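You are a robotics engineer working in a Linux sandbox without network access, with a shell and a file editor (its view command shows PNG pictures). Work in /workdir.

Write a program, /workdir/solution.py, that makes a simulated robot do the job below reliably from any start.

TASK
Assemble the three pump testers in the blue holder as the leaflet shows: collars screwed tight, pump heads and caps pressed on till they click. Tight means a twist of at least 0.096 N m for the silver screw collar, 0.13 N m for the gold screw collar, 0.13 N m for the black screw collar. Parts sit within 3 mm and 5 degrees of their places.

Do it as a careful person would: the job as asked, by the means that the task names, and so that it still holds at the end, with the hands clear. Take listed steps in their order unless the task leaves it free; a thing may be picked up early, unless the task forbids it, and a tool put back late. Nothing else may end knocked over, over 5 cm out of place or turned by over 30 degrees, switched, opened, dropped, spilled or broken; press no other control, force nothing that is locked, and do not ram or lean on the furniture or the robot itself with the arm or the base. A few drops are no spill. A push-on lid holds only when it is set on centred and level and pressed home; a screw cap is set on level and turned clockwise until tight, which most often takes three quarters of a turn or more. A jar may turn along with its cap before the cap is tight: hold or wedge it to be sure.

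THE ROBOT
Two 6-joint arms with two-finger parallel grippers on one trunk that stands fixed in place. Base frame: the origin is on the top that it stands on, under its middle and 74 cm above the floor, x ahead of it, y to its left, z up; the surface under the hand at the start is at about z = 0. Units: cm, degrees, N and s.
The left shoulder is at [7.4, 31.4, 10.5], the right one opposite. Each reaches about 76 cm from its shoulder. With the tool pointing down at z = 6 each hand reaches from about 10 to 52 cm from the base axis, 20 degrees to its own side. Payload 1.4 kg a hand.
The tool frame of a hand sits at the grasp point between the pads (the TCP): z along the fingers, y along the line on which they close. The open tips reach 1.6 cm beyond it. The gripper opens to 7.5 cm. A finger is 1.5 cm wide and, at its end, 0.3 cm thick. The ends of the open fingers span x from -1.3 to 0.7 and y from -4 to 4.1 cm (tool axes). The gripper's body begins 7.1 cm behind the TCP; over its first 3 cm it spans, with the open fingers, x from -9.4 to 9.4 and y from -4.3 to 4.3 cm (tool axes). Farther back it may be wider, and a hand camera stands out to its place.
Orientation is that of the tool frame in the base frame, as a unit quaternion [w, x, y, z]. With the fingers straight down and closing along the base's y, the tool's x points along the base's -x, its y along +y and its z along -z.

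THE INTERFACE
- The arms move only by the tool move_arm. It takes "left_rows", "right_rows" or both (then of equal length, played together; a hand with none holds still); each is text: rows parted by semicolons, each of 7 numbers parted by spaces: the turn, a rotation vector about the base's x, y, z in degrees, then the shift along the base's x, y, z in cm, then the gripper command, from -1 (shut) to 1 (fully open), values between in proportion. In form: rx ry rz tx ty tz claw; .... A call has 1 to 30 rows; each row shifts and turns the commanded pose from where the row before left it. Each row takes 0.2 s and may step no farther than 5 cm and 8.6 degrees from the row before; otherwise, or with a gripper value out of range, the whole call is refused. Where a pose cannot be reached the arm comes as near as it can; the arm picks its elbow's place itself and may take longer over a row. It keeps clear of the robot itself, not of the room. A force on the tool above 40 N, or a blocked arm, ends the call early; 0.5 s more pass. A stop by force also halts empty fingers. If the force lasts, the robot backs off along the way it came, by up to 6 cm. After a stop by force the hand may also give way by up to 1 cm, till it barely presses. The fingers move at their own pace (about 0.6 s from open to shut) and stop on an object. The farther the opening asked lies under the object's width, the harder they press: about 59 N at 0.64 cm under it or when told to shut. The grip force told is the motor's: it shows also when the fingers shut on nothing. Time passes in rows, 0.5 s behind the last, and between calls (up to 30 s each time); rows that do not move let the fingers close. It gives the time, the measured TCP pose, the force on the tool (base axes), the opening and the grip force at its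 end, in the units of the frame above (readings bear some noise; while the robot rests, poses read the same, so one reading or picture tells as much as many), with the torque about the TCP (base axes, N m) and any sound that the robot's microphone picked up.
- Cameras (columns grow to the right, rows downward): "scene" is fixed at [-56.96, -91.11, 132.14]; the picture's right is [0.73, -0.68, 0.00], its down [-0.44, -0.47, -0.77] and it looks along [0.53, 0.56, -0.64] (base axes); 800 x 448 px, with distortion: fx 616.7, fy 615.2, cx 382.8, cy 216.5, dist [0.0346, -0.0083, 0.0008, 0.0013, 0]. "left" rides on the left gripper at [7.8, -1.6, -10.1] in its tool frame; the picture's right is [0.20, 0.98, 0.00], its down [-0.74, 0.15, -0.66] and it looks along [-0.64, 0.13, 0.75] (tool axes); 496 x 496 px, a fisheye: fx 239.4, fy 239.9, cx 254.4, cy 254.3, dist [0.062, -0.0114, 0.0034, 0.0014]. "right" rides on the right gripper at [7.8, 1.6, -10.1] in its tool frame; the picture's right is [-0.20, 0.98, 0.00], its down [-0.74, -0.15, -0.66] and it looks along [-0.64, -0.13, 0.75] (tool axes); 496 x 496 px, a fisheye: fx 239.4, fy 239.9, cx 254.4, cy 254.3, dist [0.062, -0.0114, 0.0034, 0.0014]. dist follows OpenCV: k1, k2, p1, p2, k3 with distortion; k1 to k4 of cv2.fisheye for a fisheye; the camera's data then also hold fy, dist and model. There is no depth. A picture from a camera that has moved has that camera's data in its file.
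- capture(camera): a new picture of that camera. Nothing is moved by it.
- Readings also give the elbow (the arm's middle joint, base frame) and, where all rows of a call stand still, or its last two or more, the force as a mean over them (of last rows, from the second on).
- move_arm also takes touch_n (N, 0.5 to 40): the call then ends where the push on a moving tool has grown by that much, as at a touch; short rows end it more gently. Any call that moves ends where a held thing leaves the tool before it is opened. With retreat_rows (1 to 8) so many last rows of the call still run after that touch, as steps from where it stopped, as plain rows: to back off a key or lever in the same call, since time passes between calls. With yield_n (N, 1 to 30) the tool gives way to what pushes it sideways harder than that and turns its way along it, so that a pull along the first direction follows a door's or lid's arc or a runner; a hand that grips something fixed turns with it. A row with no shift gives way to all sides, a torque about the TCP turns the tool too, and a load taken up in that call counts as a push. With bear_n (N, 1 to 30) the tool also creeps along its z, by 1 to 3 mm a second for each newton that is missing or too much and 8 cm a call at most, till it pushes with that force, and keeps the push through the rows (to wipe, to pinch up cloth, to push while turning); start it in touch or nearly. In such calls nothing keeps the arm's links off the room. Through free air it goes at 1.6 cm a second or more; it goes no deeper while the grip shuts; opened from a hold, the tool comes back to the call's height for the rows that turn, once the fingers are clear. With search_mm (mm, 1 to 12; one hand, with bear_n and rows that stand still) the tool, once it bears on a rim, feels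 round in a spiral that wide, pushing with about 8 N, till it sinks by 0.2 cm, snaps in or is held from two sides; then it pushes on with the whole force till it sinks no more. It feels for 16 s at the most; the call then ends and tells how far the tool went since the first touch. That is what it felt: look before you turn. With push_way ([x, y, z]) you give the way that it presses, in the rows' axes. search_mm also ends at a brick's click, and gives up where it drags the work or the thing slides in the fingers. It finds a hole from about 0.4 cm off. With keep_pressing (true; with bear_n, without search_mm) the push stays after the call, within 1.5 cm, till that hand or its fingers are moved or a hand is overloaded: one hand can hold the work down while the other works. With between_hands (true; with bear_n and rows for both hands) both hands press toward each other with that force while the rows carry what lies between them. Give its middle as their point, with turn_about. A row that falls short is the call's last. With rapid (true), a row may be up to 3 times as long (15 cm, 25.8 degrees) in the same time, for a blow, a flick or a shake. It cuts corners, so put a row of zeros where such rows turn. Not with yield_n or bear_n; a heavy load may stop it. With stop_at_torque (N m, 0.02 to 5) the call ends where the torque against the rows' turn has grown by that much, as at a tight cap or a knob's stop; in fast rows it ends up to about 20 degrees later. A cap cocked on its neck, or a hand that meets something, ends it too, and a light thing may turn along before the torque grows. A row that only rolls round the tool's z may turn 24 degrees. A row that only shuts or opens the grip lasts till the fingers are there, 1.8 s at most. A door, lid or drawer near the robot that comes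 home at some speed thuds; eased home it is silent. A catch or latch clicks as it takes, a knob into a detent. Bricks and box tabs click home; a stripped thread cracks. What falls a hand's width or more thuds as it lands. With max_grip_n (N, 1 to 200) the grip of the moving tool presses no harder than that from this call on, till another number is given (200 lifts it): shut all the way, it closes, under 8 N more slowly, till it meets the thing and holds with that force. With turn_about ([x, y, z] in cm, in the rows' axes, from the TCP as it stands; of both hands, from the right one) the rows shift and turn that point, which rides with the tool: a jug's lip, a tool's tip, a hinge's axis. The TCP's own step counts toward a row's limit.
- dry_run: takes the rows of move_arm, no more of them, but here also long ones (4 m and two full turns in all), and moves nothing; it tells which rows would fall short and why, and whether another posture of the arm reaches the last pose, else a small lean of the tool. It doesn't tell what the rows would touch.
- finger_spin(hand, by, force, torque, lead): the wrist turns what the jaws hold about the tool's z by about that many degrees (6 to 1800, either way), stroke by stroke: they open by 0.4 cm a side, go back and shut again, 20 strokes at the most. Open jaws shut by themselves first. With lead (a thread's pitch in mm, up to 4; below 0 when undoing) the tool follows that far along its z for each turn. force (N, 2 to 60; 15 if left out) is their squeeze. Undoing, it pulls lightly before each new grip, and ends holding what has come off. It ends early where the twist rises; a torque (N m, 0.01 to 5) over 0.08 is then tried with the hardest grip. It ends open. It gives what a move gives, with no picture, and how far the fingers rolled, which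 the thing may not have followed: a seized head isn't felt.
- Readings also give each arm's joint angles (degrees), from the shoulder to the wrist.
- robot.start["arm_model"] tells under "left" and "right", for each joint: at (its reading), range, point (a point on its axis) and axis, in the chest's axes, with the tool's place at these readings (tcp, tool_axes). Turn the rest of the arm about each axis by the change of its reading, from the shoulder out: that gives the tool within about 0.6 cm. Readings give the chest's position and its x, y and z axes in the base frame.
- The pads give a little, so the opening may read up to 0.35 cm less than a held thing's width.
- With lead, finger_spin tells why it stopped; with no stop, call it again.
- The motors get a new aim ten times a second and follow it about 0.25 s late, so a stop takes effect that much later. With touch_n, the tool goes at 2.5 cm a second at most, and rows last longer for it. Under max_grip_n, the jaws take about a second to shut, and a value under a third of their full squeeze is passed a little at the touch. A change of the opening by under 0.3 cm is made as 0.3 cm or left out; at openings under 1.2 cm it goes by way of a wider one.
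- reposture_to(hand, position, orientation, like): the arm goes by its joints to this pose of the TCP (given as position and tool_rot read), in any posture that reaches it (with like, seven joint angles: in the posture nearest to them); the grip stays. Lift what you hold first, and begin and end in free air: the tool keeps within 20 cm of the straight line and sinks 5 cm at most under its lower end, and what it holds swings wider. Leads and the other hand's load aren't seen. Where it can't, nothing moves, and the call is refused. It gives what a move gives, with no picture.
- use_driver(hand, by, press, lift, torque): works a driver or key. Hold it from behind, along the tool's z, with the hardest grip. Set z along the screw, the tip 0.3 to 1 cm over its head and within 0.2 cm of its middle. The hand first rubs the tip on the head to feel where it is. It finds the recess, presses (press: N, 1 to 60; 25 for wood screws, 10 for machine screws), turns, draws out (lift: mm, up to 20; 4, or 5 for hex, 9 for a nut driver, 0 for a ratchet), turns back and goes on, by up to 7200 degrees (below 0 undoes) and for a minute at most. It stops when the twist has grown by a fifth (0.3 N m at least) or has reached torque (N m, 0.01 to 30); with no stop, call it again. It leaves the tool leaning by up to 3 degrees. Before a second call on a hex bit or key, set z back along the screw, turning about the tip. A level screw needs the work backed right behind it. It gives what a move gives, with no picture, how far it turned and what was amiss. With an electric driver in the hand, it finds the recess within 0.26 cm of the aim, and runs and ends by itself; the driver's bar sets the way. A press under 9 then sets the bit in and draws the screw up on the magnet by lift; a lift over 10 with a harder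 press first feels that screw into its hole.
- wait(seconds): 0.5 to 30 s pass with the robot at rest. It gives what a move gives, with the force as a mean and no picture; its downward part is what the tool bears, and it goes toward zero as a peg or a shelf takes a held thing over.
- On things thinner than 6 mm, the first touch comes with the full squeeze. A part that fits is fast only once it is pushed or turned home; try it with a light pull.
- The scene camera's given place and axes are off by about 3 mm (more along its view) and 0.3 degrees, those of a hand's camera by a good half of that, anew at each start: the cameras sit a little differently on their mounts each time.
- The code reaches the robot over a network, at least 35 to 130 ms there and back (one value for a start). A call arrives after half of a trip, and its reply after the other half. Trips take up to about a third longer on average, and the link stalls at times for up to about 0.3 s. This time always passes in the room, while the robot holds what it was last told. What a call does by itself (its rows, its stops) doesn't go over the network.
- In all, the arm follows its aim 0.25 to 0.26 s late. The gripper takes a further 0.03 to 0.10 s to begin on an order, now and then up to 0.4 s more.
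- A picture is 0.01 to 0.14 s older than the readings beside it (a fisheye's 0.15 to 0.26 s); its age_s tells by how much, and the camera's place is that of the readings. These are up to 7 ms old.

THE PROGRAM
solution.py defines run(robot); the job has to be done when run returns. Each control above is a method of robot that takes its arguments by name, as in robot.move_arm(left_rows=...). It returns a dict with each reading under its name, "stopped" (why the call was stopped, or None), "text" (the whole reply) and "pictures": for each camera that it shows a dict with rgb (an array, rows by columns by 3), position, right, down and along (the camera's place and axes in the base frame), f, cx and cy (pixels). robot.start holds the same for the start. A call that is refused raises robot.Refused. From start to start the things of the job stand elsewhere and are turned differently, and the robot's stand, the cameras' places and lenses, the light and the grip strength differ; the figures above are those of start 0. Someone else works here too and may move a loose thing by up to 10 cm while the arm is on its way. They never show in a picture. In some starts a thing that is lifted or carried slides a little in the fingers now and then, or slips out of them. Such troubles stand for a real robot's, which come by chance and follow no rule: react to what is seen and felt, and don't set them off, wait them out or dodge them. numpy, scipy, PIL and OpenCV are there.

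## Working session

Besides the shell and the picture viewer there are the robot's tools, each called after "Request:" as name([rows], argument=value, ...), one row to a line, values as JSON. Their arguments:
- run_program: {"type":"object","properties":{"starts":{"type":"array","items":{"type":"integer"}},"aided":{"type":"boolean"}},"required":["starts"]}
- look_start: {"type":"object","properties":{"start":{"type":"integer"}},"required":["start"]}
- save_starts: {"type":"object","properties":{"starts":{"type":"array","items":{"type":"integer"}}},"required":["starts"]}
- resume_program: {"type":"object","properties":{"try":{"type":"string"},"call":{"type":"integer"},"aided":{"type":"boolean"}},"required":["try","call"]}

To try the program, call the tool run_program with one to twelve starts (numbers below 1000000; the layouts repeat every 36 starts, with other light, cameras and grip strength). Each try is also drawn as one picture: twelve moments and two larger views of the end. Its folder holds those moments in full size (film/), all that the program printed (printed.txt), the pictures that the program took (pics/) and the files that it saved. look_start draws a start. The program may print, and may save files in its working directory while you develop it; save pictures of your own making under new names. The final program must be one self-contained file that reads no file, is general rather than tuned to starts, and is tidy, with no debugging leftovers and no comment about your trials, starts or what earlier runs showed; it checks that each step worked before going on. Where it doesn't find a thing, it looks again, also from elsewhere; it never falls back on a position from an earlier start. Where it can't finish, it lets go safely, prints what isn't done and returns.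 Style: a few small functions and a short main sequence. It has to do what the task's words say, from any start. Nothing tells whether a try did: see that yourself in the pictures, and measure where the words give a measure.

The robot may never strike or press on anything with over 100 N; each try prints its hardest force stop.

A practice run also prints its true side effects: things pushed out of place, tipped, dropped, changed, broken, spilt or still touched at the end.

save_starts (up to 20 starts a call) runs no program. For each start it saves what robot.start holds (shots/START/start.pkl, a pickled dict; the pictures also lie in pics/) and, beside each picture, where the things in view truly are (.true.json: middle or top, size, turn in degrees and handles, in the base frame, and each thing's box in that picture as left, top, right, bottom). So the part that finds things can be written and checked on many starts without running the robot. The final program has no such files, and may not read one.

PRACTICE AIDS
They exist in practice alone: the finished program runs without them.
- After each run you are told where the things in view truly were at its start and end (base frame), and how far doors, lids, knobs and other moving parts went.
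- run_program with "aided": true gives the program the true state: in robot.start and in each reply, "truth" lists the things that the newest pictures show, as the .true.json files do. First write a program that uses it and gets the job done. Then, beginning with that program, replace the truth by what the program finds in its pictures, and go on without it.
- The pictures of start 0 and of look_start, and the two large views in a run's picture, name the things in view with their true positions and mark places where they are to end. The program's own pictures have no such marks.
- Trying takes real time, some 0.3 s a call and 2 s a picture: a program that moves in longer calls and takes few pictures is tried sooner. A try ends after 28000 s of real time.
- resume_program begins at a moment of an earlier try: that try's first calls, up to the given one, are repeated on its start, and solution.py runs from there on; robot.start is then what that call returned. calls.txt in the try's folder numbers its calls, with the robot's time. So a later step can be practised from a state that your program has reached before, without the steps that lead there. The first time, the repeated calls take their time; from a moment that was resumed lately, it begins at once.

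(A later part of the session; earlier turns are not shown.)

```bash
cd /workdir; cat src/b_arm.py src/c_cell.py
```

```text
# ---------------------------------------------------------------- one arm

# A calibration holds the joints' zero and scale errors, their sag per N m, the turn and the
# shift of the camera on its mount, and the shift of the shoulder.
CALIBRATION_MEAN = np.r_[np.zeros(12), vec(0.05, 0.2, 0.2, 0.6) * DEG, np.zeros(9)]
CALIBRATION_SIGMA = np.r_[[2.5 * DEG] * 6, 0.002, 0.008, [0.004] * 3, 0.002, vec(0.05, 0.15, 0.3, 0.4) * DEG,
                          [0.2 * DEG] * 3, [0.16] * 3, 0.8, 0.4, 0.5]
FULL_OPENING = 7.5
GRIP = vec(0, 0, 0.9)  # the point between the fingertips that holds a part
STIFFNESS = vec(80, 80, 80, 10, 10, 10)  # N m per radian
LEVERS = vec(36, 34, 30, 20, 20, 13)  # about how many cm the hand moves per radian
FRICTION = vec(0.35, 0.45, 0.58, 0.6, 0.35, 0.42) * DEG  # how far friction keeps a joint from its aim


class Arm:
    """Moves one arm through true tool poses, which its calibration links to the motors' angles."""

    def __init__(self, robot, name):
        self.robot, self.name, self.side = robot, name, SIDE[name]
        self.nominal, self.calibration = vec(6, 30 * self.side, 10.5), CALIBRATION_MEAN.copy()
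        self.opening, self.part, self.held, self.held_width = FULL_OPENING, None, None, 0.0
        self.bias, self.friction, self.doubt = np.zeros(6), FRICTION.copy(), np.ones(6)
        self.read(robot.start)
        self.aim = self.motors.copy()
        p, R = forward(self.nominal, self.motors)
        lens = View(robot.start["pictures"][name])
        self.mount = R.T @ (lens.t - p), R.T @ lens.R

    def read(self, reply):
        """Takes a reply's readings; the tool's pose refines the coarsely rounded joint angles."""
        self.reply, self.width = reply, reply[self.name + "_width"]
        self.force = np.array(reply[self.name + "_contact_force"])
        self.moment = np.array(reply[self.name + "_moment"])
        q = np.delete(reply[self.name + "_joint angles"], 2) * DEG
        if self.side > 0:
            q = q * vec(-1, 1, 1, 1, -1, -1) + vec(0, 0, 0, 0, np.pi, 0)
        J = jacobian(q)[:3]
        miss = reply[self.name + "_position"] - forward(self.nominal, q)[0]
        self.motors = q + J.T @ np.linalg.solve(J @ J.T + 400 * np.eye(3), miss)

    @property
    def shoulder(self):
        return self.nominal + self.calibration[22:]

    @staticmethod
    def error(q, calibration):
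        sag = gravity(q) * calibration[12:16]
        return calibration[:6] + (q - (LOWEST + HIGHEST) / 2) * calibration[6:12] + sag @ np.eye(6)[1:5]

    def joints(self):
        return self.motors + self.error(self.motors, self.calibration)

    def pose(self):
        return forward(self.shoulder, self.joints())

    def to_motors(self, q):
        return q - self.error(q - self.error(q, self.calibration), self.calibration)

    def camera_mount(self, calibration=None):
        calibration = self.calibration if calibration is None else calibration
        return self.mount[0] + calibration[19:22], self.mount[1] @ exp(calibration[16:19])

    def camera(self, motors, calibration):
        p, R = forward(self.nominal + calibration[22:], motors + self.error(motors, calibration))
        t, M = self.camera_mount(calibration)
        return R @ M, p + R @ t

    def look(self):
        self.read(self.robot.wait(seconds=0.5))
        view = View(self.robot.capture(camera=self.name)["pictures"][self.name])
        view.arm, view.motors, view.width, view.edges = self, self.motors, self.width, []
        view.R, view.t = self.camera(self.motors, self.calibration)
        return view

    def hold(self, part):
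        """Notes how a part sits in the fingers now; `held` is a copy of it in the tool's frame."""
        p, R = self.pose()
        self.part, self.held, self.held_width = part, part.placed(-p @ R, R.T), self.width

    @property
    def tip(self):
        return self.held.p if self.part else GRIP

    def hand(self):
        return np.vstack([hand_balls(self.side, max(self.opening, self.width))] + ([self.held.balls()] if self.part else []))

    def room(self, p, R, hand, solids):
        """Clearance at tool poses; negative where they are out of reach."""
        q = inverse(self.shoulder, p, R)
        slack = self.slack(q)
        free = np.full(len(q), -1.0)
        if (slack > 0).any():
            free[slack > 0] = clearance(self.shoulder, q[slack > 0], hand, solids)
        return free

    def slack(self, q):
        """How far postures stay from the joints' ends and from the stretched elbow (radians)."""
        motors = self.to_motors(q)
        slack = np.minimum(motors - LOWEST, HIGHEST - motors).min(-1)
        return np.nan_to_num(np.minimum(slack, motors[..., 2] - 32 * DEG), nan=-1) - 1.5 * DEG

    def send(self, aims, **options):
        """Plays motor aims as rows; tells whether the arm was stopped."""
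        p, R = forward(self.nominal, np.vstack([self.aim, aims]))
        steps = np.c_[log(R[1:] @ R[:-1].transpose(0, 2, 1)) / DEG, np.diff(p, axis=0)]
        claw = np.clip(2 * self.opening / FULL_OPENING - 1, -1, 1)
        rows = [" ".join(f"{v:.4f}" for v in (*step, claw)) for step in steps]
        for i in range(0, len(rows), 30):
            self.read(self.robot.move_arm(**{self.name + "_rows": ";".join(rows[i:i + 30])}, **options))
            if stopped := bool(self.reply["stopped"] or "out of reach" in self.reply["text"]):
                break
        self.aim = np.array(self.motors if stopped else aims[-1])
        if part := self.part:
            part.go(self.held.placed(*self.pose()))
            if self.width < self.held_width - 0.4:
                self.part = None
                raise part.lost("slipped out of the fingers", fell=True)
        return stopped

    def play(self, aims, pace=3.5, rest=1, **options):
        """Runs through motor aims in rows no longer than `pace` cm, then rests."""
        path = np.vstack([self.aim, aims])
        p, R = forward(self.shoulder, path)
        turns = norm(log(R[1:] @ R[:-1].transpose(0, 2, 1))) / DEG
        effort = np.maximum(norm(np.diff(p, axis=0)) / pace, turns / min(7.5, 3 * pace))
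        along = np.r_[0, np.cumsum(effort + 1e-9)]
        marks = np.linspace(0, along[-1], int(np.ceil(along[-1])) + 1)[1:]
        rows = np.array([np.interp(marks, along, joint) for joint in path.T]).T
        return self.send(np.vstack([rows] + [path[-1]] * rest), **options)

    def swing(self, q):
        """Goes to motor angles by a straight line in the joints."""
        return self.play(np.linspace(self.aim, q, 40)[1:])

    def leading(self, goal):
        """Motor aims that lie beyond the goals by as much as friction holds each joint back."""
        move = goal - self.motors
        way = np.sign(move) * (np.abs(move) > 0.025 * DEG)
        return goal + self.bias + way * self.friction, way

    def bearing(self, q, force):
        """How far the aims have to lie off for the tip to press down."""
        return -force / 100 * jacobian(q, self.tip)[2] / STIFFNESS

    def line(self, p, R, pace=1.5, force=0.0, **options):
        """Moves the tool straight to a true pose, pressing down with a force."""
        p0, R0 = self.pose()
        s = np.linspace(0, 1, 13)[:, None]
        q = self.to_motors(inverse(self.shoulder, p0 + s * (p - p0), exp(s * log(R @ R0.T)) @ R0))
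        if np.isnan(q).any():
            raise Trouble("a straight move leaves the arm's reach")
        aims = q + self.leading(q[-1])[0] - q[-1] + [self.bearing(posture, force) for posture in q]
        self.doubt[:] = np.minimum(self.doubt + norm(p - p0) / 8, 1)
        return self.play(np.clip(aims, LOWEST, HIGHEST), pace, **options)

    def orbit(self, axis, p, R, start, end, force=0.0, **options):
        """Takes the tool, from a pose turned by `start`, round an upright axis through a point."""
        T = turn(2, np.linspace(start, end, int(abs(end - start) / (3 * DEG)) + 3))
        q = self.to_motors(inverse(self.shoulder, axis + T @ (p - axis), T @ R))
        lead = np.tanh(np.gradient(q, axis=0) / abs(end - start) * len(q) * 60) * self.friction
        aims = q + self.bias + lead + [self.bearing(posture, force) for posture in q]
        return self.play(np.clip(aims, LOWEST, HIGHEST), 2.5, 0, **options)

    def shift(self, offset, pace=1.5, **options):
        p, R = self.pose()
        return self.line(p + offset, R, pace, **options)

    def miss(self, p, R):
        """The shift of the tip and the turn that are lacking to a pose of the tool."""
        p0, R0 = self.pose()
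        return np.r_[p + R @ self.tip - p0 - R0 @ self.tip, log(R @ R0.T)]

    def step(self, p, R, free=True):
        """A short, exact move of the tip; in free air it learns the joints' friction."""
        J, miss, before = jacobian(self.joints(), self.tip), self.miss(p, R), self.motors
        move = np.linalg.solve(J, miss)
        move[3:] *= np.abs(move[3:]) > 0.25 * DEG
        move[:3] = np.linalg.solve(J[:3, :3], miss[:3] - J[:3, 3:] @ move[3:])
        aim, way = self.leading(before + move)
        self.play([np.clip(aim, LOWEST, HIGHEST)], pace=0.7, rest=0)
        if free:
            surprise = (self.aim - self.motors - self.bias - way * self.friction) * (way != 0)
            share = 0.35 + 0.65 * self.doubt
            self.bias += share * surprise
            self.friction = np.clip(self.friction + (1 - share) * way * surprise, 0.3 * FRICTION, 2.5 * FRICTION)
            self.doubt *= (self.motors - before) * way < 0.04 * DEG
        return self.miss(p, R)[:3]

    def settle(self, p, R, within=0.05, tries=5):
        """In free air, brings the tip onto its place against the joints' friction."""
        for _ in range(tries):
            miss = self.miss(p, R)
            if norm(miss[:3]) < within and norm(miss[3:]) < 0.6 * DEG:
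                break
            self.step(p, R)

    def grip(self, opening, force=None):
        """Sets the opening; shutting is done with a limit on the force."""
        self.opening, self.part = opening, None if opening else self.part
        self.send([self.aim] * (4 if force else 2), **({"max_grip_n": force} if force else {}))

    def waypoints(self, ends):
        """Postures above two postures and, at random, above the way between them."""
        share = np.r_[[0, 1] * 3, RANDOM.uniform(0, 1, 400)][:, None]
        p, R = forward(self.shoulder, ends[0] + share * (ends[1] - ends[0]))
        p[:6, 2] += (3, 3, 6, 6, 10, 10)
        p[6:] += np.c_[RANDOM.normal(0, 7, (400, 2)), RANDOM.uniform(0, 1, 400) * np.maximum(32 - p[6:, 2], 3)]
        R[6:] = turn(2, RANDOM.normal(0, 0.4, 400)) @ R[6:]
        q = inverse(self.shoulder, p, R)
        q = q[np.isfinite(q).all(1)]
        return np.clip(q, LOWEST + 8 * DEG, HIGHEST - 8 * DEG)

    def route(self, goal, solids, margin):
        """True postures along a free way to a posture, from a lazily checked road map; or None."""
        ends, hand = np.array([self.joints(), goal]), self.hand()
        at_ends = clearance(self.shoulder, ends, hand, solids)

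        def free(q):
            need = [np.maximum(room - 0.3 + 0.25 * norm((q - end) * LEVERS), min(room - 0.05, 0)) for end, room in zip(ends, at_ends)]
            return (upright(q) > lowest) & (clearance(self.shoulder, q, hand, solids) >= np.minimum(np.minimum(*need), margin))

        def upright(q):
            full = self.part and self.part.kind == "bottle"
            return forward(self.shoulder, q)[1][:, 2] @ self.held.R[:, 2] if full else np.ones(len(q))

        lowest = upright(ends).min() - 0.1
        nodes = self.waypoints(ends)
        nodes = np.vstack([ends, nodes[free(nodes)][:80]])
        length, legs = norm((nodes[:, None] - nodes) * LEVERS), {}
        for _ in range(300):
            before = dijkstra(length + 4 * (length > 0), indices=1, return_predecessors=True)[1]
            if before[0] < 0:
                return None
            way = [0]
            while way[-1] != 1:
                way.append(before[way[-1]])
            for i, j in zip(way, way[1:]):
                if (i, j) not in legs:
                    steps = np.linspace(nodes[i], nodes[j], int(length[i, j] / 1.2) + 3)[1:]
                    if not free(steps[:-1]).all():
                        length[i, j] = length[j, i] = 0
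                        break
                    legs[i, j] = steps
            else:
                return np.vstack([legs[leg] for leg in zip(way, way[1:])])
        return None

    def travel(self, p, R, solids):
        for margin in (2.2, 1.3, 0.7):
            path = self.route(inverse(self.shoulder, p, R), solids, margin)
            if path is not None:
                self.doubt[:] = 1
                if self.play(np.clip(self.to_motors(path) + self.bias, LOWEST, HIGHEST), 3.5 if margin > 2 else 2):
                    raise Trouble(f"the {self.name} arm was stopped on its way: {self.reply['stopped']}")
                return
        raise Trouble(f"no free way for the {self.name} arm")


# ---------------------------------------------------------------- the work station

@dataclass(frozen=True)
class Tester:
    """Sizes of the parts of one tester, and where its pocket and its pump are."""
    bottle: str
    colour: str
    pump: str
    pocket_y: float
    rack_y: float
    width: float
    height: float
    pump_length: float
    neck: float
    collar: float
    head: float
    twist: float


TESTERS = (Tester("serum", "silver", "short", 8.5, 25, 3.0, 8.2, 9.9, 1.8, 2.45, 1.5, 0.096),
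           Tester("foundation", "gold", "medium", 0.0, 37, 3.5, 9.2, 10.9, 2.1, 2.75, 1.65, 0.13),
           Tester("cleanser", "black", "long", -8.5, 31, 4.2, 10.6, 12.3, 2.4, 3.05, 1.8, 0.13))

# The holder's frame lies on the table under its middle pocket; the pump rack is bolted beside it.
HOLDER_TOP, POCKET_FLOOR, RACK_X, RACK_TOP = 3.3, 0.6, 6.4, 10.7
HOLDER_FACE = (-4.83, 3.61, -13.02, 13.02)
HOLDER_MARKS = np.vstack([outline(rectangle(*HOLDER_FACE, HOLDER_TOP), (14, 40, 14, 40))] + [
    outline(rectangle(-s, s, t.pocket_y - s, t.pocket_y + s, HOLDER_TOP), [7] * 4, -1)
    for t in TESTERS for s in [t.width / 2 + 0.04]])
HOLDER_CORNERS = grid(HOLDER_FACE[:2], HOLDER_FACE[2:], (POCKET_FLOOR, HOLDER_TOP))
LEAN = turn(1, 30 * DEG)
LEAFLET = [Solid(vec(7.6, 0, 13.2), vec(0.3, 21, 15.3), 0, LEAN), box((0, -21, 0), (19.3, 21, 0.4)),
           box((9, -13, 0), (17, 13, 14))]
STATION = [box((-4.87, -13, 0), (3.66, 13, HOLDER_TOP)), box((-4.87, -15.3, 0), (3.66, 15.3, 0.3)),
           box((-3.6, -14.9, 0), (2.4, 14.9, 0.8)), box((4.3, 21.4, 9.5), (8.5, 40.6, RACK_TOP)),
           box((4.4, 21.9, 0), (8.4, 22.8, 10)), box((4.4, 39.2, 0), (8.4, 40.1, 10)),
           box((4.1, 19.7, 0), (8.6, 42.3, 0.3)), box((5.6, 20, 0), (7.2, 42, 0.8)),
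           Solid(vec(21.1, 23, 13.2), vec(0.3, 21, 15.3), 0, LEAN.T), box((9.3, 2, 0), (28.6, 44, 0.25))]
STATION += [Solid(vec(16.2, y, 10), vec(1.8, 0.3, 10.6), 0, turn(1, 0.26)) for y in (10.4, 35.6)]
IRONING_BOARD = [box((-10, 60.5, 0), (28, 120, 14.5)), box((-4, 76, 0), (30, 88, 29))]
TABLE_PATCHES = (21, 0, 99), (2, 0, 15), (2, 70, 25), (2, -70, 25)  # near edge, middle and half width
PARKED = vec(55, -42, 120, 55, 90, 0) * DEG


class Cell:
    """What the robot knows: its arms, the holder's pose, the leaflet and the parts."""

    def __init__(self, robot):
        self.robot = robot
        self.arms = [Arm(robot, name) for name in SIDE]
        self.holder, self.leaflet, self.parts, self.views = None, None, [], []
        self.unknown_height = 11  # how high things whose place is not known may stand on the table

    def frame(self, holder=None):
        x, y, yaw = self.holder if holder is None else holder
        return vec(x, y, 0), turn(2, yaw)

    def furniture(self, arm=None):
        """What stands fixed, but for the arm's own column; a leaflet not found yet counts wherever it may be."""
        solids = ROBOT_SOLIDS + [solid.moved(*self.frame()) for solid in STATION + IRONING_BOARD]
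        solids += [post(*other.shoulder[:2], 5, 0.5 if other is arm else 14) for other in self.arms]
        leaflets = [self.leaflet] if self.leaflet is not None else [vec(34.5, self.holder[1] - y, 0) for y in (20, 29)]
        return solids + [solid.moved(*self.frame(leaflet)) for leaflet in leaflets for solid in LEAFLET]

    def solids(self, arm, without=()):
        """All that an arm has to keep clear of; the other arm counts as parked."""
        other = self.arms[arm is self.arms[0]]
        centres, radii = arm_balls(other.shoulder, parked(other)[None], vec(-1, 0, -6, 11)[None])
        balls = [post(*c[:2], r, c[2] + r, c[2] - r) for c, r in zip(centres[0, ::2], radii[::2])]
        unknown = [box((x, y - w, 0), (70, y + w, self.unknown_height)) for x, y, w in TABLE_PATCHES if self.unknown_height]
        return self.furniture(arm) + unknown + self.part_solids([arm.part, *without]) + balls

    def part_solids(self, without=()):
        return [solid for part in self.parts if part.p is not None and part not in without for solid in part.solids()]

    def go(self, arm, p, R):
        """Parks the other arm and takes this one to a pose."""
        self.park(self.arms[arm is self.arms[0]])
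        arm.travel(p, R, self.solids(arm))

    def park(self, arm):
        if np.abs(arm.joints() - parked(arm)).max() > 8 * DEG:
            arm.travel(*forward(arm.shoulder, parked(arm)), self.solids(arm))


def parked(arm):
    return PARKED * vec(arm.side, 1, 1, 1, 1, 1)


def top_view(view, image, xs, ys, z):
    """An image as seen from above on the level plane z; rows go with x and columns with y."""
    return sample(image, view.project(np.stack(np.broadcast_arrays(xs[:, None], ys, z), -1)))


def find_holder(cell):
    """Leans the arms back, which lifts them off the table, and looks round for the holder's blue top."""
    xs, ys = np.arange(10, 50, 0.25), np.arange(-55, 55, 0.25)
    blue = np.zeros((len(xs), len(ys)), np.float32)
    for arm in cell.arms:
        arm.swing(arm.aim - vec(0, 28, 0, 0, 0, 0) * DEG)
    for bearing in (-40, -10, 20):
        for arm in cell.arms:
            arm.swing(vec(bearing * arm.side, -42, 120, 55, 90, 0) * DEG)
            view = arm.look()
            blue = np.maximum(blue, top_view(view, np.float32(blueness(view.rgb) > 0.08), xs, ys, 2.6))
        cover = cv2.blur(blue, (104, 36))
        i, j = np.unravel_index(cv2.GaussianBlur(cover, (0, 0), 3).argmax(), cover.shape)
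        if cover[i, j] > 0.6:
            cell.holder = vec(xs[i] + 0.6, ys[j], 0)
            for arm in cell.arms:
                arm.swing(parked(arm))
            return
    raise Trouble("the blue holder is not to be seen")


def in_camera(marks, R, t):
    return (marks - np.array([t, np.zeros(3), np.zeros(3)])) @ R


def nudged(view, x):
    return view.R @ exp(x[:3]), view.t + x[3:]


def fit_blue_patch(cell, view, sigma):
    """Nudges a view's pose till the holder's outline covers the blue patch in the picture."""
    p, R = cell.frame()
    _, labels, stats, middles = cv2.connectedComponentsWithStats(np.uint8(cv2.blur(blueness(view.rgb), (3, 3)) > 0.1))
    if len(stats) < 2:
        return np.zeros(6)
    best = 1 + np.argmax(stats[1:, 4] / (1 + (norm(middles[1:] - view.project(p + 3 * UP)) / 50) ** 2))
    border = max(cv2.findContours(np.uint8(labels == best), cv2.RETR_EXTERNAL, cv2.CHAIN_APPROX_NONE)[0], key=len)
    rays = view.rays(border[::4, 0])

    def outside(x):
        Rc, t = nudged(view, x)
        corners = unit((HOLDER_CORNERS @ R.T + p - t) @ Rc)
        hull = corners[cv2.convexHull(np.float32(corners[:, :2] / corners[:, 2:]), returnPoints=False)[:, 0]]
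        sides = unit(np.cross(hull, np.roll(hull, 1, 0)))
        return 120 * (rays @ (sides.T * np.sign(sides @ corners.mean(0)))).min(1)

    x = np.zeros(6)
    for robust in (20, 5, 1):
        x = solve(outside, x, sigma, np.zeros(6), robust, 5)[0]
    return x


def fit_holder(cell, view, sigma, x=np.zeros(6), reaches=(4, 2.5, 2.5)):
    """Nudges a view's pose onto the edges of the holder's top; gives the nudge and the edge points that fit."""
    p, R = cell.frame()
    marks = HOLDER_MARKS @ R.T + np.array([p, np.zeros(3), np.zeros(3)])
    marks = marks[visible(view, marks[:, 0], cell.part_solids())]
    if len(marks) < 30:
        return x, []
    for reach in reaches:
        at, normal = edge_normals(view, in_camera(marks, *nudged(view, x)))
        colours = profiles(view.rgb, at, normal, reach)
        top = np.median(colours[:, -8:], 1)
        change = norm(colours - top[:, None])
        offset, strength = steepest((change[:, :-6] - change[:, 6:])[:, 5:-5], reach)
        good = (strength > 4) & (blueness(top) > 0.08)
        edges = np.c_[(marks[:, 0] - p) @ R, at + offset[:, None] * normal, normal][good]
        x = solve(lambda x: edge_misses(view, *nudged(view, x), edges, (p, R)) / 0.4,
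                  x, sigma, np.zeros(6), reach / 2.5, 3)[0]
    return x, edges[np.abs(edge_misses(view, *nudged(view, x), edges, (p, R))) < 0.6]


def edge_misses(view, Rc, t, edges, frame):
    """Pixels by which points of a thing miss their edges; rows of `edges` are (point, pixel, normal)."""
    seen = view.lens((edges[:, :3] @ frame[1].T + frame[0] - t) @ Rc)
    return ((seen - edges[:, 3:5]) * edges[:, 5:]).sum(1)


def behind(solids, eye, points):
    """Which points are hidden from an eye by solids."""
    line = points[None] if eye is None else eye + np.linspace(0.1, 0.97, 40)[:, None, None] * (points - eye)
    hidden = np.zeros(len(points), bool)
    for solid in solids:
        hidden |= (solid.distance(line) < 0.15).any(0)
    return hidden


def past_hand(arm, width, X):
    """Which points (in the frame of the arm's camera) are in the picture and not behind the hand."""
    t, M = arm.camera_mount()
    balls = hand_balls(arm.side, width)[len(BOOM):]
    centres = (balls[:, :3] - t) @ M
    apart = np.arccos(np.clip(unit(X) @ unit(centres).T, -1, 1)) - np.arcsin(balls[:, 3] / norm(centres))
    framed = (unit(X)[..., 2] > 0.45) & (np.abs(unit(X)[..., :2]).max(-1) < 0.815)
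    return framed & ((apart > 0.015) | (norm(X)[..., None] < norm(centres) - balls[:, 3])).all(-1)


def visible(view, points, hiding):
    return past_hand(view.arm, view.width, (points - view.t) @ view.R) & ~behind(hiding, view.t, points)


def matching_rays(views):
    """Rows (i, j, ray in view i, ray in view j) for the features that pairs of views share."""
    features, rows = [], [np.zeros((0, 8))]
    for view in views:
        grey = cv2.cvtColor(np.uint8(view.rgb), cv2.COLOR_RGB2GRAY)
        points, looks = cv2.SIFT_create(600, contrastThreshold=0.02).detectAndCompute(grey, None)
        rays = view.rays(np.array([point.pt for point in points]) - 0.25)
        clear = past_hand(view.arm, view.width, 60 * rays)
        features.append((rays[clear], unit(looks[clear])))
    for i, j in combinations(range(len(views)), 2):
        unlike = 1 - features[i][1] @ features[j][1].T
        best, second = np.partition(unlike, 1, 1)[:, :2].T
        a, b = features[i][0], features[j][0][unlike.argmin(1)]
        u, v = a @ views[i].R.T, b @ views[j].R.T
        good = (best < 0.56 * second) & (np.abs(skew(u, v, views[i].t - views[j].t)) < 1.5 * DEG) & ((u * v).sum(1) > 0.7)
        if good.sum() >= 4:
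            rows.append(np.c_[np.tile([i, j], (len(a), 1)), a, b][good][:40])
    return np.vstack(rows)


def skew(u, v, baseline):
    """The angle by which rays from two eyes miss each other."""
    a, b = np.cross(unit(baseline), u), np.cross(unit(baseline), v)
    return (a * v).sum(1) / np.sqrt((a * a + b * b).sum(1) + 1e-9)


def calibrate(cell, matches=np.zeros((0, 8))):
    """Fits both arms' calibrations and the holder's pose to its edges and to matching features."""
    motors = np.array([view.motors for view in cell.views])
    i, j = matches[:, :2].T.astype(int)

    def cameras(x):
        Rc, t = np.zeros((len(motors), 3, 3)), np.zeros((len(motors), 3))
        for arm, calibration in zip(cell.arms, x[3:].reshape(2, -1)):
            own = np.array([view.arm is arm for view in cell.views])
            Rc[own], t[own] = arm.camera(motors[own], calibration)
        return Rc, t

    def misses(x):
        Rc, t = cameras(x)
        u, v = (np.einsum("nij,nj->ni", Rc[k], ray) for k, ray in ((i, matches[:, 2:5]), (j, matches[:, 5:])))
        return np.concatenate([skew(u, v, t[i] - t[j]) / (0.3 * DEG)] + [
            edge_misses(view, Rc[k], t[k], view.edges[::3], cell.frame(x[:3])) / 1.2
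            for k, view in enumerate(cell.views) if len(view.edges)])

    x = np.r_[cell.holder, cell.arms[0].calibration, cell.arms[1].calibration]
    sigma = np.r_[2, 2, 0.3 * DEG, CALIBRATION_SIGMA, CALIBRATION_SIGMA]
    for robust in (30, 4, 1):
        x = solve(misses, x, sigma, np.r_[x[:2], 0, CALIBRATION_MEAN, CALIBRATION_MEAN], robust, 2)[0]
    cell.holder = x[:3]
    for arm, calibration in zip(cell.arms, x[3:].reshape(2, -1)):
        arm.calibration = calibration
    for view, Rc, t in zip(cell.views, *cameras(x)):
        view.R, view.t = Rc, t


def sight_holder(cell, view):
    """Finds the holder's edges in a picture taken from a pose that may be well off."""
    sigma = np.repeat([3 * DEG, 1.2], 3)
    fits = [fit_holder(cell, view, sigma, x, (8, 5, 3, 2.5, 2.5))[1] for x in (np.zeros(6), fit_blue_patch(cell, view, sigma))]
    edges = max(fits, key=len)
    view.edges = edges if len(edges) >= 120 else []
    return len(view.edges) > 0


def viewpoints(cell, arm, margin, useful):
    """Free tool poses at random for which `useful` holds, with the poses of the camera there."""
    r, bearing, z, yaw, tilt = RANDOM.uniform((14, -1.75, 13, -1.7, -0.1), (60, 1.75, 36, 1.7, 1.2), (40000, 5)).T
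    p = np.c_[r * np.cos(bearing), r * np.sin(bearing), z] + arm.shoulder * vec(1, 1, 0)
    R = attitude(bearing + yaw, tilt)
    t, M = arm.camera_mount()
    poses = p, R, R @ M, p + R @ t
    kept = np.flatnonzero(arm.slack(inverse(arm.shoulder, p, R)) > 3 * DEG)
    kept = kept[useful(poses[2][kept], poses[3][kept])][:1200]
    kept = kept[arm.room(p[kept], R[kept], arm.hand(), cell.solids(arm)) > margin]
    return [values[kept] for values in poses]


def calibrate_arm(cell, arm, wanted=6):
    """Looks at the holder from postures as unlike each other as can be."""
    centre, axes = cell.frame()
    corners = HOLDER_CORNERS[1::2] @ axes.T + centre

    def shows_holder(Rc, t):
        rays = unit((corners - t[:, None]) @ Rc)
        return ((rays[..., 2] > 0.58) & (rays[..., 1] < -0.13)).all(1) & (t[:, 2] > 0.5 * norm(t - centre))

    p, R, _, t = viewpoints(cell, arm, 3.4, shows_holder)
    distance = norm(t - centre)
    q = inverse(arm.shoulder, p, R) * vec(1, 1, 1, 1, 1, 0.6)
    novelty, seen = np.full(len(q), 1.5), 0
    for _ in range(2 * wanted if len(q) else 0):
        i = np.argmax(novelty - 0.03 * distance)
        novelty = np.minimum(novelty, norm(q - q[i]))
        cell.go(arm, p[i], R[i])
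        cell.views.append(arm.look())
        if sight_holder(cell, cell.views[-1]):
            seen += 1
            calibrate(cell)
        if seen == wanted:
            break
    if seen < 3:
        raise Trouble(f"the {arm.name} camera cannot make out the holder")


def table_points(cell, arm):
    """Points all over the arm's half of the table."""
    points = grid(np.arange(2, 52, 3.0), cell.holder[1] + np.arange(-57, 56, 3.0), [1.0])
    return points[points[:, 1] * arm.side > -4]


def sight(arm, Rc, t, points):
    """How well points show (0 to 1) from poses of an arm's camera, if only its hand is in the way."""
    X = (points - t[:, None]) @ Rc
    rays = unit(X)
    clear = (rays[..., 1] < -0.12) & (rays[..., 2] > 0.52) & (np.abs(rays[..., :2]).max(-1) < 0.8)
    return clear * np.clip((t[:, None, 2] / norm(X) - 0.35) * 3, 0, 1) * np.clip((62 - norm(X)) / 25, 0, 1)


def survey(cell, arm, points, views):
    """Adds to the views till they show the points well from two sides, as far as the arm can."""
    fixed = cell.furniture() + cell.part_solids()
    points = points[~behind(fixed, None, points)]
    p, R, Rc, t = viewpoints(cell, arm, 2.6, lambda Rc, t: sight(arm, Rc, t, points[::9]).sum(1) > 0.5)
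    quality = sight(arm, Rc, t, points)
    for _ in range(8 if len(p) else 0):
        need = np.full(len(points), 2.2)
        for view in views:
            need -= sight(view.arm, view.R[None], view.t[None], points)[0] * ~behind(fixed, view.t, points)
        apart = np.min([norm(t - view.t) for view in views], 0, initial=10) / 10
        gain = np.minimum(quality, np.maximum(need, 0)) @ np.maximum(need, 0) * apart
        i = np.argmax(gain)
        if gain[i] < 0.015 * len(points):
            break
        quality[i] = 0
        cell.go(arm, p[i], R[i])
        views.append(arm.look())
```

```bash
cd /workdir; cat src/d_parts.py src/e_sight.py
```

```text
# ---------------------------------------------------------------- the parts

KINDS = ("bottle", "pump", "collar", "head", "cap")
NECK_HEIGHT, FLANGE = 1.7, 0.15


def circle(radius, z):
    """Points round a level circle, with its directions there."""
    R = turn(2, np.linspace(0, 2 * np.pi, int(8 * radius) + 8, endpoint=False))
    return np.stack([radius * R[..., 0] + z * UP, R[..., 1]], 1)


@dataclass(eq=False)
class Part:
    """A part with its pose: z runs up its axis from its seat, x points to its label or nozzle."""
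    kind: str
    tester: Tester
    p: np.ndarray = None
    R: np.ndarray = None
    sureness: float = 0.0  # how sure it is which way the labels or the open end face
    last_seen: np.ndarray = None
    fell: bool = False
    done: bool = False

    def __str__(self):
        return f"{self.tester.bottle} {self.kind}"

    def sections(self):
        """Rows (radius, bottom, top) up the axis; a bottle's first is square."""
        t = self.tester
        return {"bottle": [(t.width / 2, 0, t.height - NECK_HEIGHT), (t.neck / 2, t.height - NECK_HEIGHT, t.height)],
                "pump": [(0.15, 2.7 - t.pump_length, -2), (0.5, -2, 0), (t.neck / 2 - 0.05, 0, FLANGE),
                         (0.57, FLANGE, 1.5), (0.25, 1.5, 2.7)],
                "collar": [(t.collar / 2 + 0.15, 0, 0.5), (t.collar / 2, 0.5, 1.8)],
                "head": [(t.head / 2, 0, 1.6)],
                "cap": [(t.collar / 2 + 0.22, 0, 5)]}[self.kind]

    def rings(self):
        """Rows (radius, height) of the circles that show on it besides its sections' rims."""
        t, r = self.tester, self.sections()[0][0]
        return {"bottle": [(t.neck / 2 - 0.33, t.height)], "collar": [(0.66, 1.8)],
                "cap": [(r, 0.95), (r - 0.27, 5)]}.get(self.kind, [])

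    @property
    def middle(self):
        return self.p + self.R[:, 2] * (self.sections()[0][1] + self.sections()[-1][2]) / 2

    @property
    def on_table(self):
        return self.middle[2] < (self.tester.height / 2 + 0.3 if self.kind == "bottle" else 3)

    def covers(self, points, margin):
        """Which points (in its own frame) lie within it, or less than a margin outside."""
        inside = np.zeros(points.shape[:-1], bool)
        for k, (r, foot, top) in enumerate(self.sections()):
            out = np.abs(points[..., :2]).max(-1) if (self.kind, k) == ("bottle", 0) else norm(points[..., :2])
            inside |= (out < r + margin) & (points[..., 2] > foot - margin) & (points[..., 2] < top + margin)
        return inside

    def marks(self, eye):
        """Points on the edges that it shows to an eye, and the directions of these edges."""
        eye = (eye - self.p) @ self.R
        rows = [circle(r, z) for r, z in self.rings()]
        for k, (r, foot, top) in enumerate(self.sections()):
            heights = np.linspace(foot, top, int(2 * (top - foot)) + 3)[1:-1]
            if (self.kind, k) == ("bottle", 0):
                rows += [outline(rectangle(-r, r, -r, r, z), [6] * 4)[:, :2] for z in (foot, top)]
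                sides = grid((0.05 - r, r - 0.05), (0.05 - r, r - 0.05))
            else:
                rows += [circle(r, foot), circle(r, top)]
                a = np.arctan2(eye[1], eye[0]) + vec(-1, 1) * np.arccos(min(r / norm(eye[:2]), 1))
                sides = r * np.c_[np.cos(a), np.sin(a)]
            rows.append([((*side, z), UP) for side in sides for z in heights])
        points, ways = np.vstack(rows).transpose(1, 0, 2)
        rays = points + np.geomspace(0.1, 9, 14)[:, None, None] * unit(eye - points)
        shown = ~self.covers(rays, -0.02).any(0)
        return points[shown] @ self.R.T + self.p, ways[shown] @ self.R.T

    def patches(self, eye):
        """Its paints, each with points that show this paint to an eye."""
        t, r = self.tester, self.sections()[0][0]
        rings = {"bottle": [(t.bottle, 0.6 * r, 1), (t.bottle, 0.4 * r, t.height - 1.2)],
                 "pump": [(t.colour, 0.3, 0.8), ("silver", 0.3, -1)],
                 "collar": [(t.colour, 0.65 * r, 0.6), (t.colour, 0.8 * r, 1.6)],
                 "head": [(t.colour, 0.45 * r, 0.6), (t.colour, 0.45 * r, 1.4)],
                 "cap": [(t.colour, r, 0.45), ("silver", 0.6 * r, 2.7)]}[self.kind]
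        for paint, radius, z in rings:
            ring = circle(radius, 0)[:, 0] @ self.R.T
            facing = ring[np.argsort(ring @ (self.p - eye))[:7]] if radius == r else ring
            yield paint, self.p + self.R[:, 2] * z + facing

    def stances(self, upset):
        """The ways in which it may rest on the table: as it was laid out, or after a fall."""
        lying = list(turn(2, np.arange(0, 360, 20) * DEG) @ turn(1, np.pi / 2))
        standing = list(turn(2, np.arange(0, 90, 15) * DEG)) if self.kind == "bottle" else [np.eye(3)]
        if not upset:
            return lying if self.kind == "cap" else standing
        return lying + {"bottle": standing, "pump": []}.get(self.kind, standing + [turn(0, np.pi)])

    def resting(self, spot, R):
        """A copy that rests with its middle over a spot on the table."""
        sections = np.array(self.sections())
        foot, top = sections[0, 1], sections[-1, 2]
        height = (top - foot) / 2 if abs(R[2, 2]) > 0.5 else sections[:, 0].max()
        return Part(self.kind, self.tester, vec(*spot[:2], height) - R[:, 2] * (foot + top) / 2, R)

    def go(self, other):
        self.p, self.R = other.p, other.R

    def lost(self, why, fell=False):
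        """Forgets its pose; gives the trouble to raise."""
        self.last_seen, self.fell, self.sureness, self.p = self.middle, fell, 0.0, None
        return Trouble(f"the {self} {why}")

    def placed(self, p, R):
        """A copy, taken from one frame into another."""
        return Part(self.kind, self.tester, p + R @ self.p, R @ self.R)

    def moved(self, motion):
        """A copy, shifted and turned about its middle."""
        R = exp(motion[3:])
        return Part(self.kind, self.tester, self.middle + motion[:3] + R @ (self.p - self.middle), R @ self.R)

    def solids(self):
        solids = [post(0, 0, r, top, foot) for r, foot, top in self.sections()]
        if self.kind == "bottle":
            solids[0] = Solid(solids[0].centre, solids[0].half + solids[0].radius * vec(1, 1, 0))
        return [solid.moved(self.p, self.R) for solid in solids]

    def balls(self):
        """Balls (x, y, z, radius) that cover it."""
        wide = 1.3 if self.kind == "bottle" else 1
        return np.array([(*self.p + self.R[:, 2] * z, r * wide) for r, foot, top in self.sections()
                         for z in np.linspace(foot + 0.6 * r, top - 0.3 * r, int((top - foot) / 1.2) + 1)])

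    def grasps(self):
        """Rows (height, width, twist) of the places where fingers can hold it; the first serves for seating it."""
        t, wide = self.tester, 2 * self.sections()[0][0]
        return {"bottle": [(t.height - 3.2, wide, 0), (t.height - 0.8, t.neck, 0)], "pump": [(1.1, 1.14, 0)],
                "collar": [(1.3, t.collar, 0)], "head": [(1.1, wide, 0)],
                "cap": [(3.6, wide, 0), (2, wide, 0), (2.5, 5, np.pi / 2)]}[self.kind]

    def seated(self, cell):
        """A copy at its place in the finished tester."""
        t = self.tester
        mouth = POCKET_FLOOR + t.height
        z = {"bottle": POCKET_FLOOR, "pump": mouth, "collar": mouth - 1.3, "head": mouth + 1.8, "cap": mouth - 0.9}[self.kind]
        p, R = cell.frame()
        return Part(self.kind, t, p + R @ vec(0, t.pocket_y, z), R)

    @property
    def rise(self):
        """How far above this place it is clear of what holds it."""
        seated = {"bottle": 5, "pump": self.tester.pump_length - 1.2, "collar": 5.3, "head": 2.4, "cap": 5.8}[self.kind]
        return 4 if self.on_table and self.kind != "bottle" else seated

    def racked(self, cell):
        """A copy of a pump at its place in the rack."""
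        p, R = cell.frame()
        return Part(self.kind, self.tester, p + R @ vec(RACK_X, self.tester.rack_y, RACK_TOP), R)


# ---------------------------------------------------------------- seeing the parts

# Shades (see below) of the bottles, of the metal and plastic parts and of the holder, less those of the wood.
PAINTS = {"serum": (-0.8, -1.05, -1.6), "foundation": (-0.2, 0.5, -0.15), "cleanser": (-0.3, -1.4, 0.8),
          "silver": (-0.15, -0.7, -0.17), "gold": (-0.45, 1.5, 0.63), "black": (-1.2, -0.75, -0.22),
          "wood": (-0.1, 0, 0), "blue": (-0.7, -2.9, -0.2)}
PAINT_SPREAD = vec(0.4, 0.4, 0.22)
MOTIONS = np.eye(6)


def shades(rgb):
    """Brightness, redness over blueness, and greenness, on a logarithmic scale."""
    return np.log(rgb + 8) @ np.float32([[1, 9, -7], [1, 0, 14], [1, -9, -7]]) / 3


def edge_field(view):
    """How sharply an edge stands out at each pixel, as a vector at twice the edge's angle."""
    if view.field is None:
        image = cv2.GaussianBlur(shades(view.rgb) * np.float32([1, 0.4, 0.3]), (0, 0), 0.7)
        gx, gy = (cv2.Scharr(image, cv2.CV_32F, *order) / 32 for order in ((1, 0), (0, 1)))
        energy = cv2.GaussianBlur((gx * gx + gy * gy).sum(2), (0, 0), 2.5) + 0.025 ** 2
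        view.field = np.dstack([(gy * gy - gx * gx).sum(2), -2 * (gx * gy).sum(2)]) / energy[..., None]
    return view.field


def wood_shade(view):
    if view.wood is None:
        seen = shades(view.rgb[10:300:5, ::5]).reshape(-1, 3)
        wooden = seen[(seen[:, 1] > 0.9) & (seen[:, 0] > 3.8)]
        view.wood = np.median(wooden, 0) if len(wooden) > 60 else vec(4.9, 1.3, 0.2)
    return view.wood


def edge_fit(part, view, motions, hiding=()):
    """How well the part's edges agree with a picture after each small motion (shift, turn)."""
    points, ways = part.marks(view.t)
    shown = visible(view, points, hiding)
    if shown.sum() < 8:
        return np.zeros(len(motions))
    points, ways = points[shown], ways[shown]
    way = unit(view.project(points + 0.01 * ways) - view.project(points))
    doubled = np.c_[way[:, 0] ** 2 - way[:, 1] ** 2, 2 * way[:, 0] * way[:, 1]]
    moved = (points - part.middle) @ exp(motions[:, 3:]).transpose(0, 2, 1) + part.middle + motions[:, None, :3]
    fits = np.tanh(0.6 * (sample(edge_field(view), view.project(moved)) * doubled).sum(-1))
    return fits.sum(1) / max(len(points), len(shown) / 2)


def fit(part, view, ranges, steps, hiding=()):
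    """The part moved, by up to the given motions either way, to where it fits a picture best; and how well."""
    ranges = np.array(ranges)
    for _ in range(3):
        motions = grid(*[np.linspace(-1, 1, n) for n in steps]) @ ranges
        scores = edge_fit(part, view, motions, hiding)
        part = part.moved(motions[scores.argmax()])
        ranges, steps = ranges * 1.5 / (np.array(steps)[:, None] - 1), [5] * len(steps)
    return part, scores.max()


def paint_share(view, paint, points):
    seen = shades(sample(view.rgb, view.project(points))) - wood_shade(view)
    likeness = 1 / (1 + norm((seen[:, None] - list(PAINTS.values())) / PAINT_SPREAD) ** 2) ** 2
    return np.mean(likeness[:, list(PAINTS).index(paint)] / likeness.sum(1))


def paint_fit(part, view):
    """How well a picture shows the part's own colours at its place, and wood beside it (0 to 1)."""
    own = np.prod([paint_share(view, *patch) ** 0.5 for patch in part.patches(view.t)])
    ring = circle(part.sections()[0][0] + 1.2, 0)[:, 0] + part.middle * vec(1, 1, 0)
    return own * (0.65 + 0.35 * paint_share(view, "wood", ring[np.argsort(norm(ring - view.t))[:len(ring) // 2]]))


def label_evidence(bottle, view, hiding):
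    """How much a picture speaks for the labels, with their red strips, being on the bottle's x faces."""
    r, evidence = bottle.tester.width / 2, 0.0
    strips = grid(bottle.tester.height - 4.6 + vec(-0.4, 0, 0.4, 1.3), np.linspace(0.7 - r, r - 0.7, 7), [r])[:, ::-1]
    for k, R in enumerate(bottle.R @ turn(2, np.arange(4) * np.pi / 2)):
        points = strips @ R.T + bottle.p
        facing = unit(view.t - points[10]) @ R[:, 0]
        if facing > 0.2 and visible(view, points, hiding).mean() > 0.8:
            red, green, _ = np.log(sample(view.rgb, view.project(points)) + 8).T
            redness = np.median((red - green).reshape(4, 7), 1)
            evidence += (-1) ** k * facing * np.clip((redness[:3].max() - redness[3] - 0.2) / 0.15, -1, 2)
    return evidence


def band_evidence(cap, view, hiding):
    """How much a picture speaks for the band round the cap's open end being where its pose has it."""
    ring = circle(cap.sections()[0][0], 0)[:, 0] @ cap.R.T
    facing = ring[np.argsort(ring @ (cap.p - view.t))[:7]]
    points = cap.p + facing + vec(0.55, 1.5, 3.5, 4.45)[:, None, None] * cap.R[:, 2]
    if visible(view, points.reshape(-1, 3), hiding).mean() < 0.9:
        return 0.0
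    steps = np.minimum(norm(np.diff(shades(sample(view.rgb, view.project(points))), axis=0)), 0.8).mean(1)
    return 8 * (steps[0] - steps[2]) * norm(np.cross(unit(view.t - cap.middle), cap.R[:, 2])) ** 4


def orient(cell, part, views):
    """Settles which faces of a bottle bear the labels, or which end of a cap is open."""
    test = {"bottle": label_evidence, "cap": band_evidence}.get(part.kind)
    hiding, evidence = cell.furniture() + cell.part_solids([part]), min(part.sureness, 1.5)
    for view in best_views(views, part.middle, hiding, 8) if test else ():
        seen, score = fit(part, view, 0.6 * MOTIONS[:2], (9, 9), hiding)
        evidence += test(seen, view, hiding) * np.clip(3 * score, 0, 1) * 25 / norm(view.t - part.p)
    if evidence < 0:
        part.go(part.moved(np.r_[0, 0, 0, part.R[:, 2] * np.pi / 2 if part.kind == "bottle" else part.R[:, 0] * np.pi]))
    part.sureness = abs(evidence)


def oddness(views, xs, ys):
    """A map of how unlike bare wood the table looks in all pictures that show it."""
    points = np.stack(np.broadcast_arrays(xs[:, None], ys, 0.9), -1)
    total, weight = np.zeros((2, len(xs), len(ys)))
    for view in views:
        seen = shades(sample(cv2.GaussianBlur(view.rgb, (0, 0), 0.8), view.project(points)))
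        wooden = np.float32(norm((seen - wood_shade(view)) / vec(0.55, 0.6, 0.3)) < 1)[..., None]
        around = cv2.blur(seen * wooden, (31, 31)) / (cv2.blur(wooden, (31, 31))[..., None] + 1e-6)
        quality = sight(view.arm, view.R[None], view.t[None], points.reshape(-1, 3)).reshape(total.shape)
        total += quality * np.log(cv2.blur(np.minimum(norm(seen - around), 0.6), (3, 3)) + 0.02)
        weight += quality
    return np.float32(np.exp(total / (weight + 1e-9)) * (weight > 0.05))


def table_map(cell, views):
    xs, ys = np.arange(2, 56, 0.25), cell.holder[1] + np.arange(-58, 57, 0.25)
    return oddness(views, xs, ys), grid(xs, ys, [0.3]).reshape(len(xs), len(ys), 3)


def find_leaflet(cell):
    """Fits the leaflet's lower edge and its free corner to where the bare wood ends."""
    odd, points = table_map(cell, cell.views)
    edge = np.vstack([grid([-1.5], np.arange(-20, 20.0), [0]), grid(np.arange(0, 4, 0.5), [-21.7], [0])])
    inward = np.where(edge[:, 1:2] > -21, vec(0.8, 0, 0), vec(0, 0.8, 0))
    poses = grid(np.arange(2, 20, 0.4), np.arange(-33, -16, 0.5), np.arange(-12, 12, 1) * DEG) + cell.holder

    def level(marks):
        at = marks @ turn(2, -poses[:, 2]) + poses[:, None] * vec(1, 1, 0)
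        return np.minimum(sample(odd, 4 * (at - points[0, 0])[..., 1::-1]), 0.3).mean(1)

    cell.leaflet = poses[np.argmax(level(edge + inward) - level(edge - inward))]


def odd_spots(cell, views, known):
    """Places on the table where something lies that is none of the known solids."""
    odd, points = table_map(cell, views)
    taken = np.min([solid.distance(points) for solid in known], 0) < 0.9
    odd[taken] = 0.05
    blobs = cv2.GaussianBlur(odd, (0, 0), 2) + cv2.GaussianBlur(odd, (0, 0), 5) - 1.5 * cv2.GaussianBlur(odd, (0, 0), 11)
    peaks = (blobs == maximum_filter(blobs, 15)) & (blobs > 0.1) & ~taken
    return points[peaks][np.argsort(-blobs[peaks])][:45]


def best_views(views, point, hiding, count=5):
    worth = [sight(view.arm, view.R[None], view.t[None], point[None])[0, 0] / norm(view.t - point) for view in views]
    ranked = (views[i] for i in np.argsort(worth)[::-1] if worth[i] > 0)
    return list(islice((view for view in ranked if not behind(hiding, view.t, point[None])[0]), count))


def weigh(part, views, reach):
    """The part shifted to where it fits several pictures best, each with some slack; and how well."""
    offsets = np.arange(-reach, reach + 0.01, 0.25)
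    motions = grid(offsets, offsets) @ MOTIONS[:2]
    slack = 0.25 * norm(motions[:, None] - motions) ** 2
    fits = np.array([edge_fit(part, view, motions) - slack for view in views])
    weights = [1 / norm(view.t - part.p) for view in views]
    scores = np.average(fits.max(2), 0, weights)
    best = scores.argmax()
    paints = [paint_fit(part.moved(motions[i]), view) for i, view in zip(fits[:, best].argmax(1), views)]
    return part.moved(motions[best]), (scores[best] + 0.45 * np.average(paints, 0, weights)) * (1 - 0.3 / len(views))


def recognise(part, spot, views, stances):
    """The best pose for a part near a spot on the table, and its score."""
    guesses = [part.resting(spot, R) for R in stances]
    if np.mean([paint_share(view, *list(guesses[0].patches(view.t))[1]) for view in views]) < 0.12:
        return None, 0.0
    best = max((weigh(guess, views[:3], 1.5) for guess in guesses), key=lambda found: found[1])[0]
    turns = (-10, -5, 0, 5, 10) if part.kind == "bottle" or abs(best.R[2, 2]) < 0.5 else (0,)
    return max((weigh(best.moved(MOTIONS[5] * a * DEG), views, 1) for a in turns), key=lambda found: found[1])


def find_parts(cell, parts, views, upset=False):
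    """Gives poses to those parts that the pictures show on the table."""
    known, found, places = cell.furniture() + cell.part_solids(parts), [], []
    for spot in odd_spots(cell, views, known):
        near = best_views(views, spot + UP, known)
        found += [(*recognise(part, spot, near, part.stances(upset)), part) for part in parts if near]
    found = [entry for entry in found if entry[1] > 0.25 and not behind(known, None, entry[0].middle[None])[0]]
    for guess, score, part in sorted(found, key=lambda entry: -entry[1]):
        place = next((place for place in places if norm(guess.middle - next(iter(place.values()))[0].middle) < 3), None)
        if place is None:
            places.append(place := {})
        place.setdefault(part, (guess, score))
    scores = np.array([[place.get(part, (None, 0))[1] for place in places] for part in parts])
    for i, j in zip(*linear_sum_assignment(scores, maximize=True)):
        if scores[i, j] > 0.36:
            parts[i].go(places[j][parts[i]][0])
            orient(cell, parts[i], views)
```

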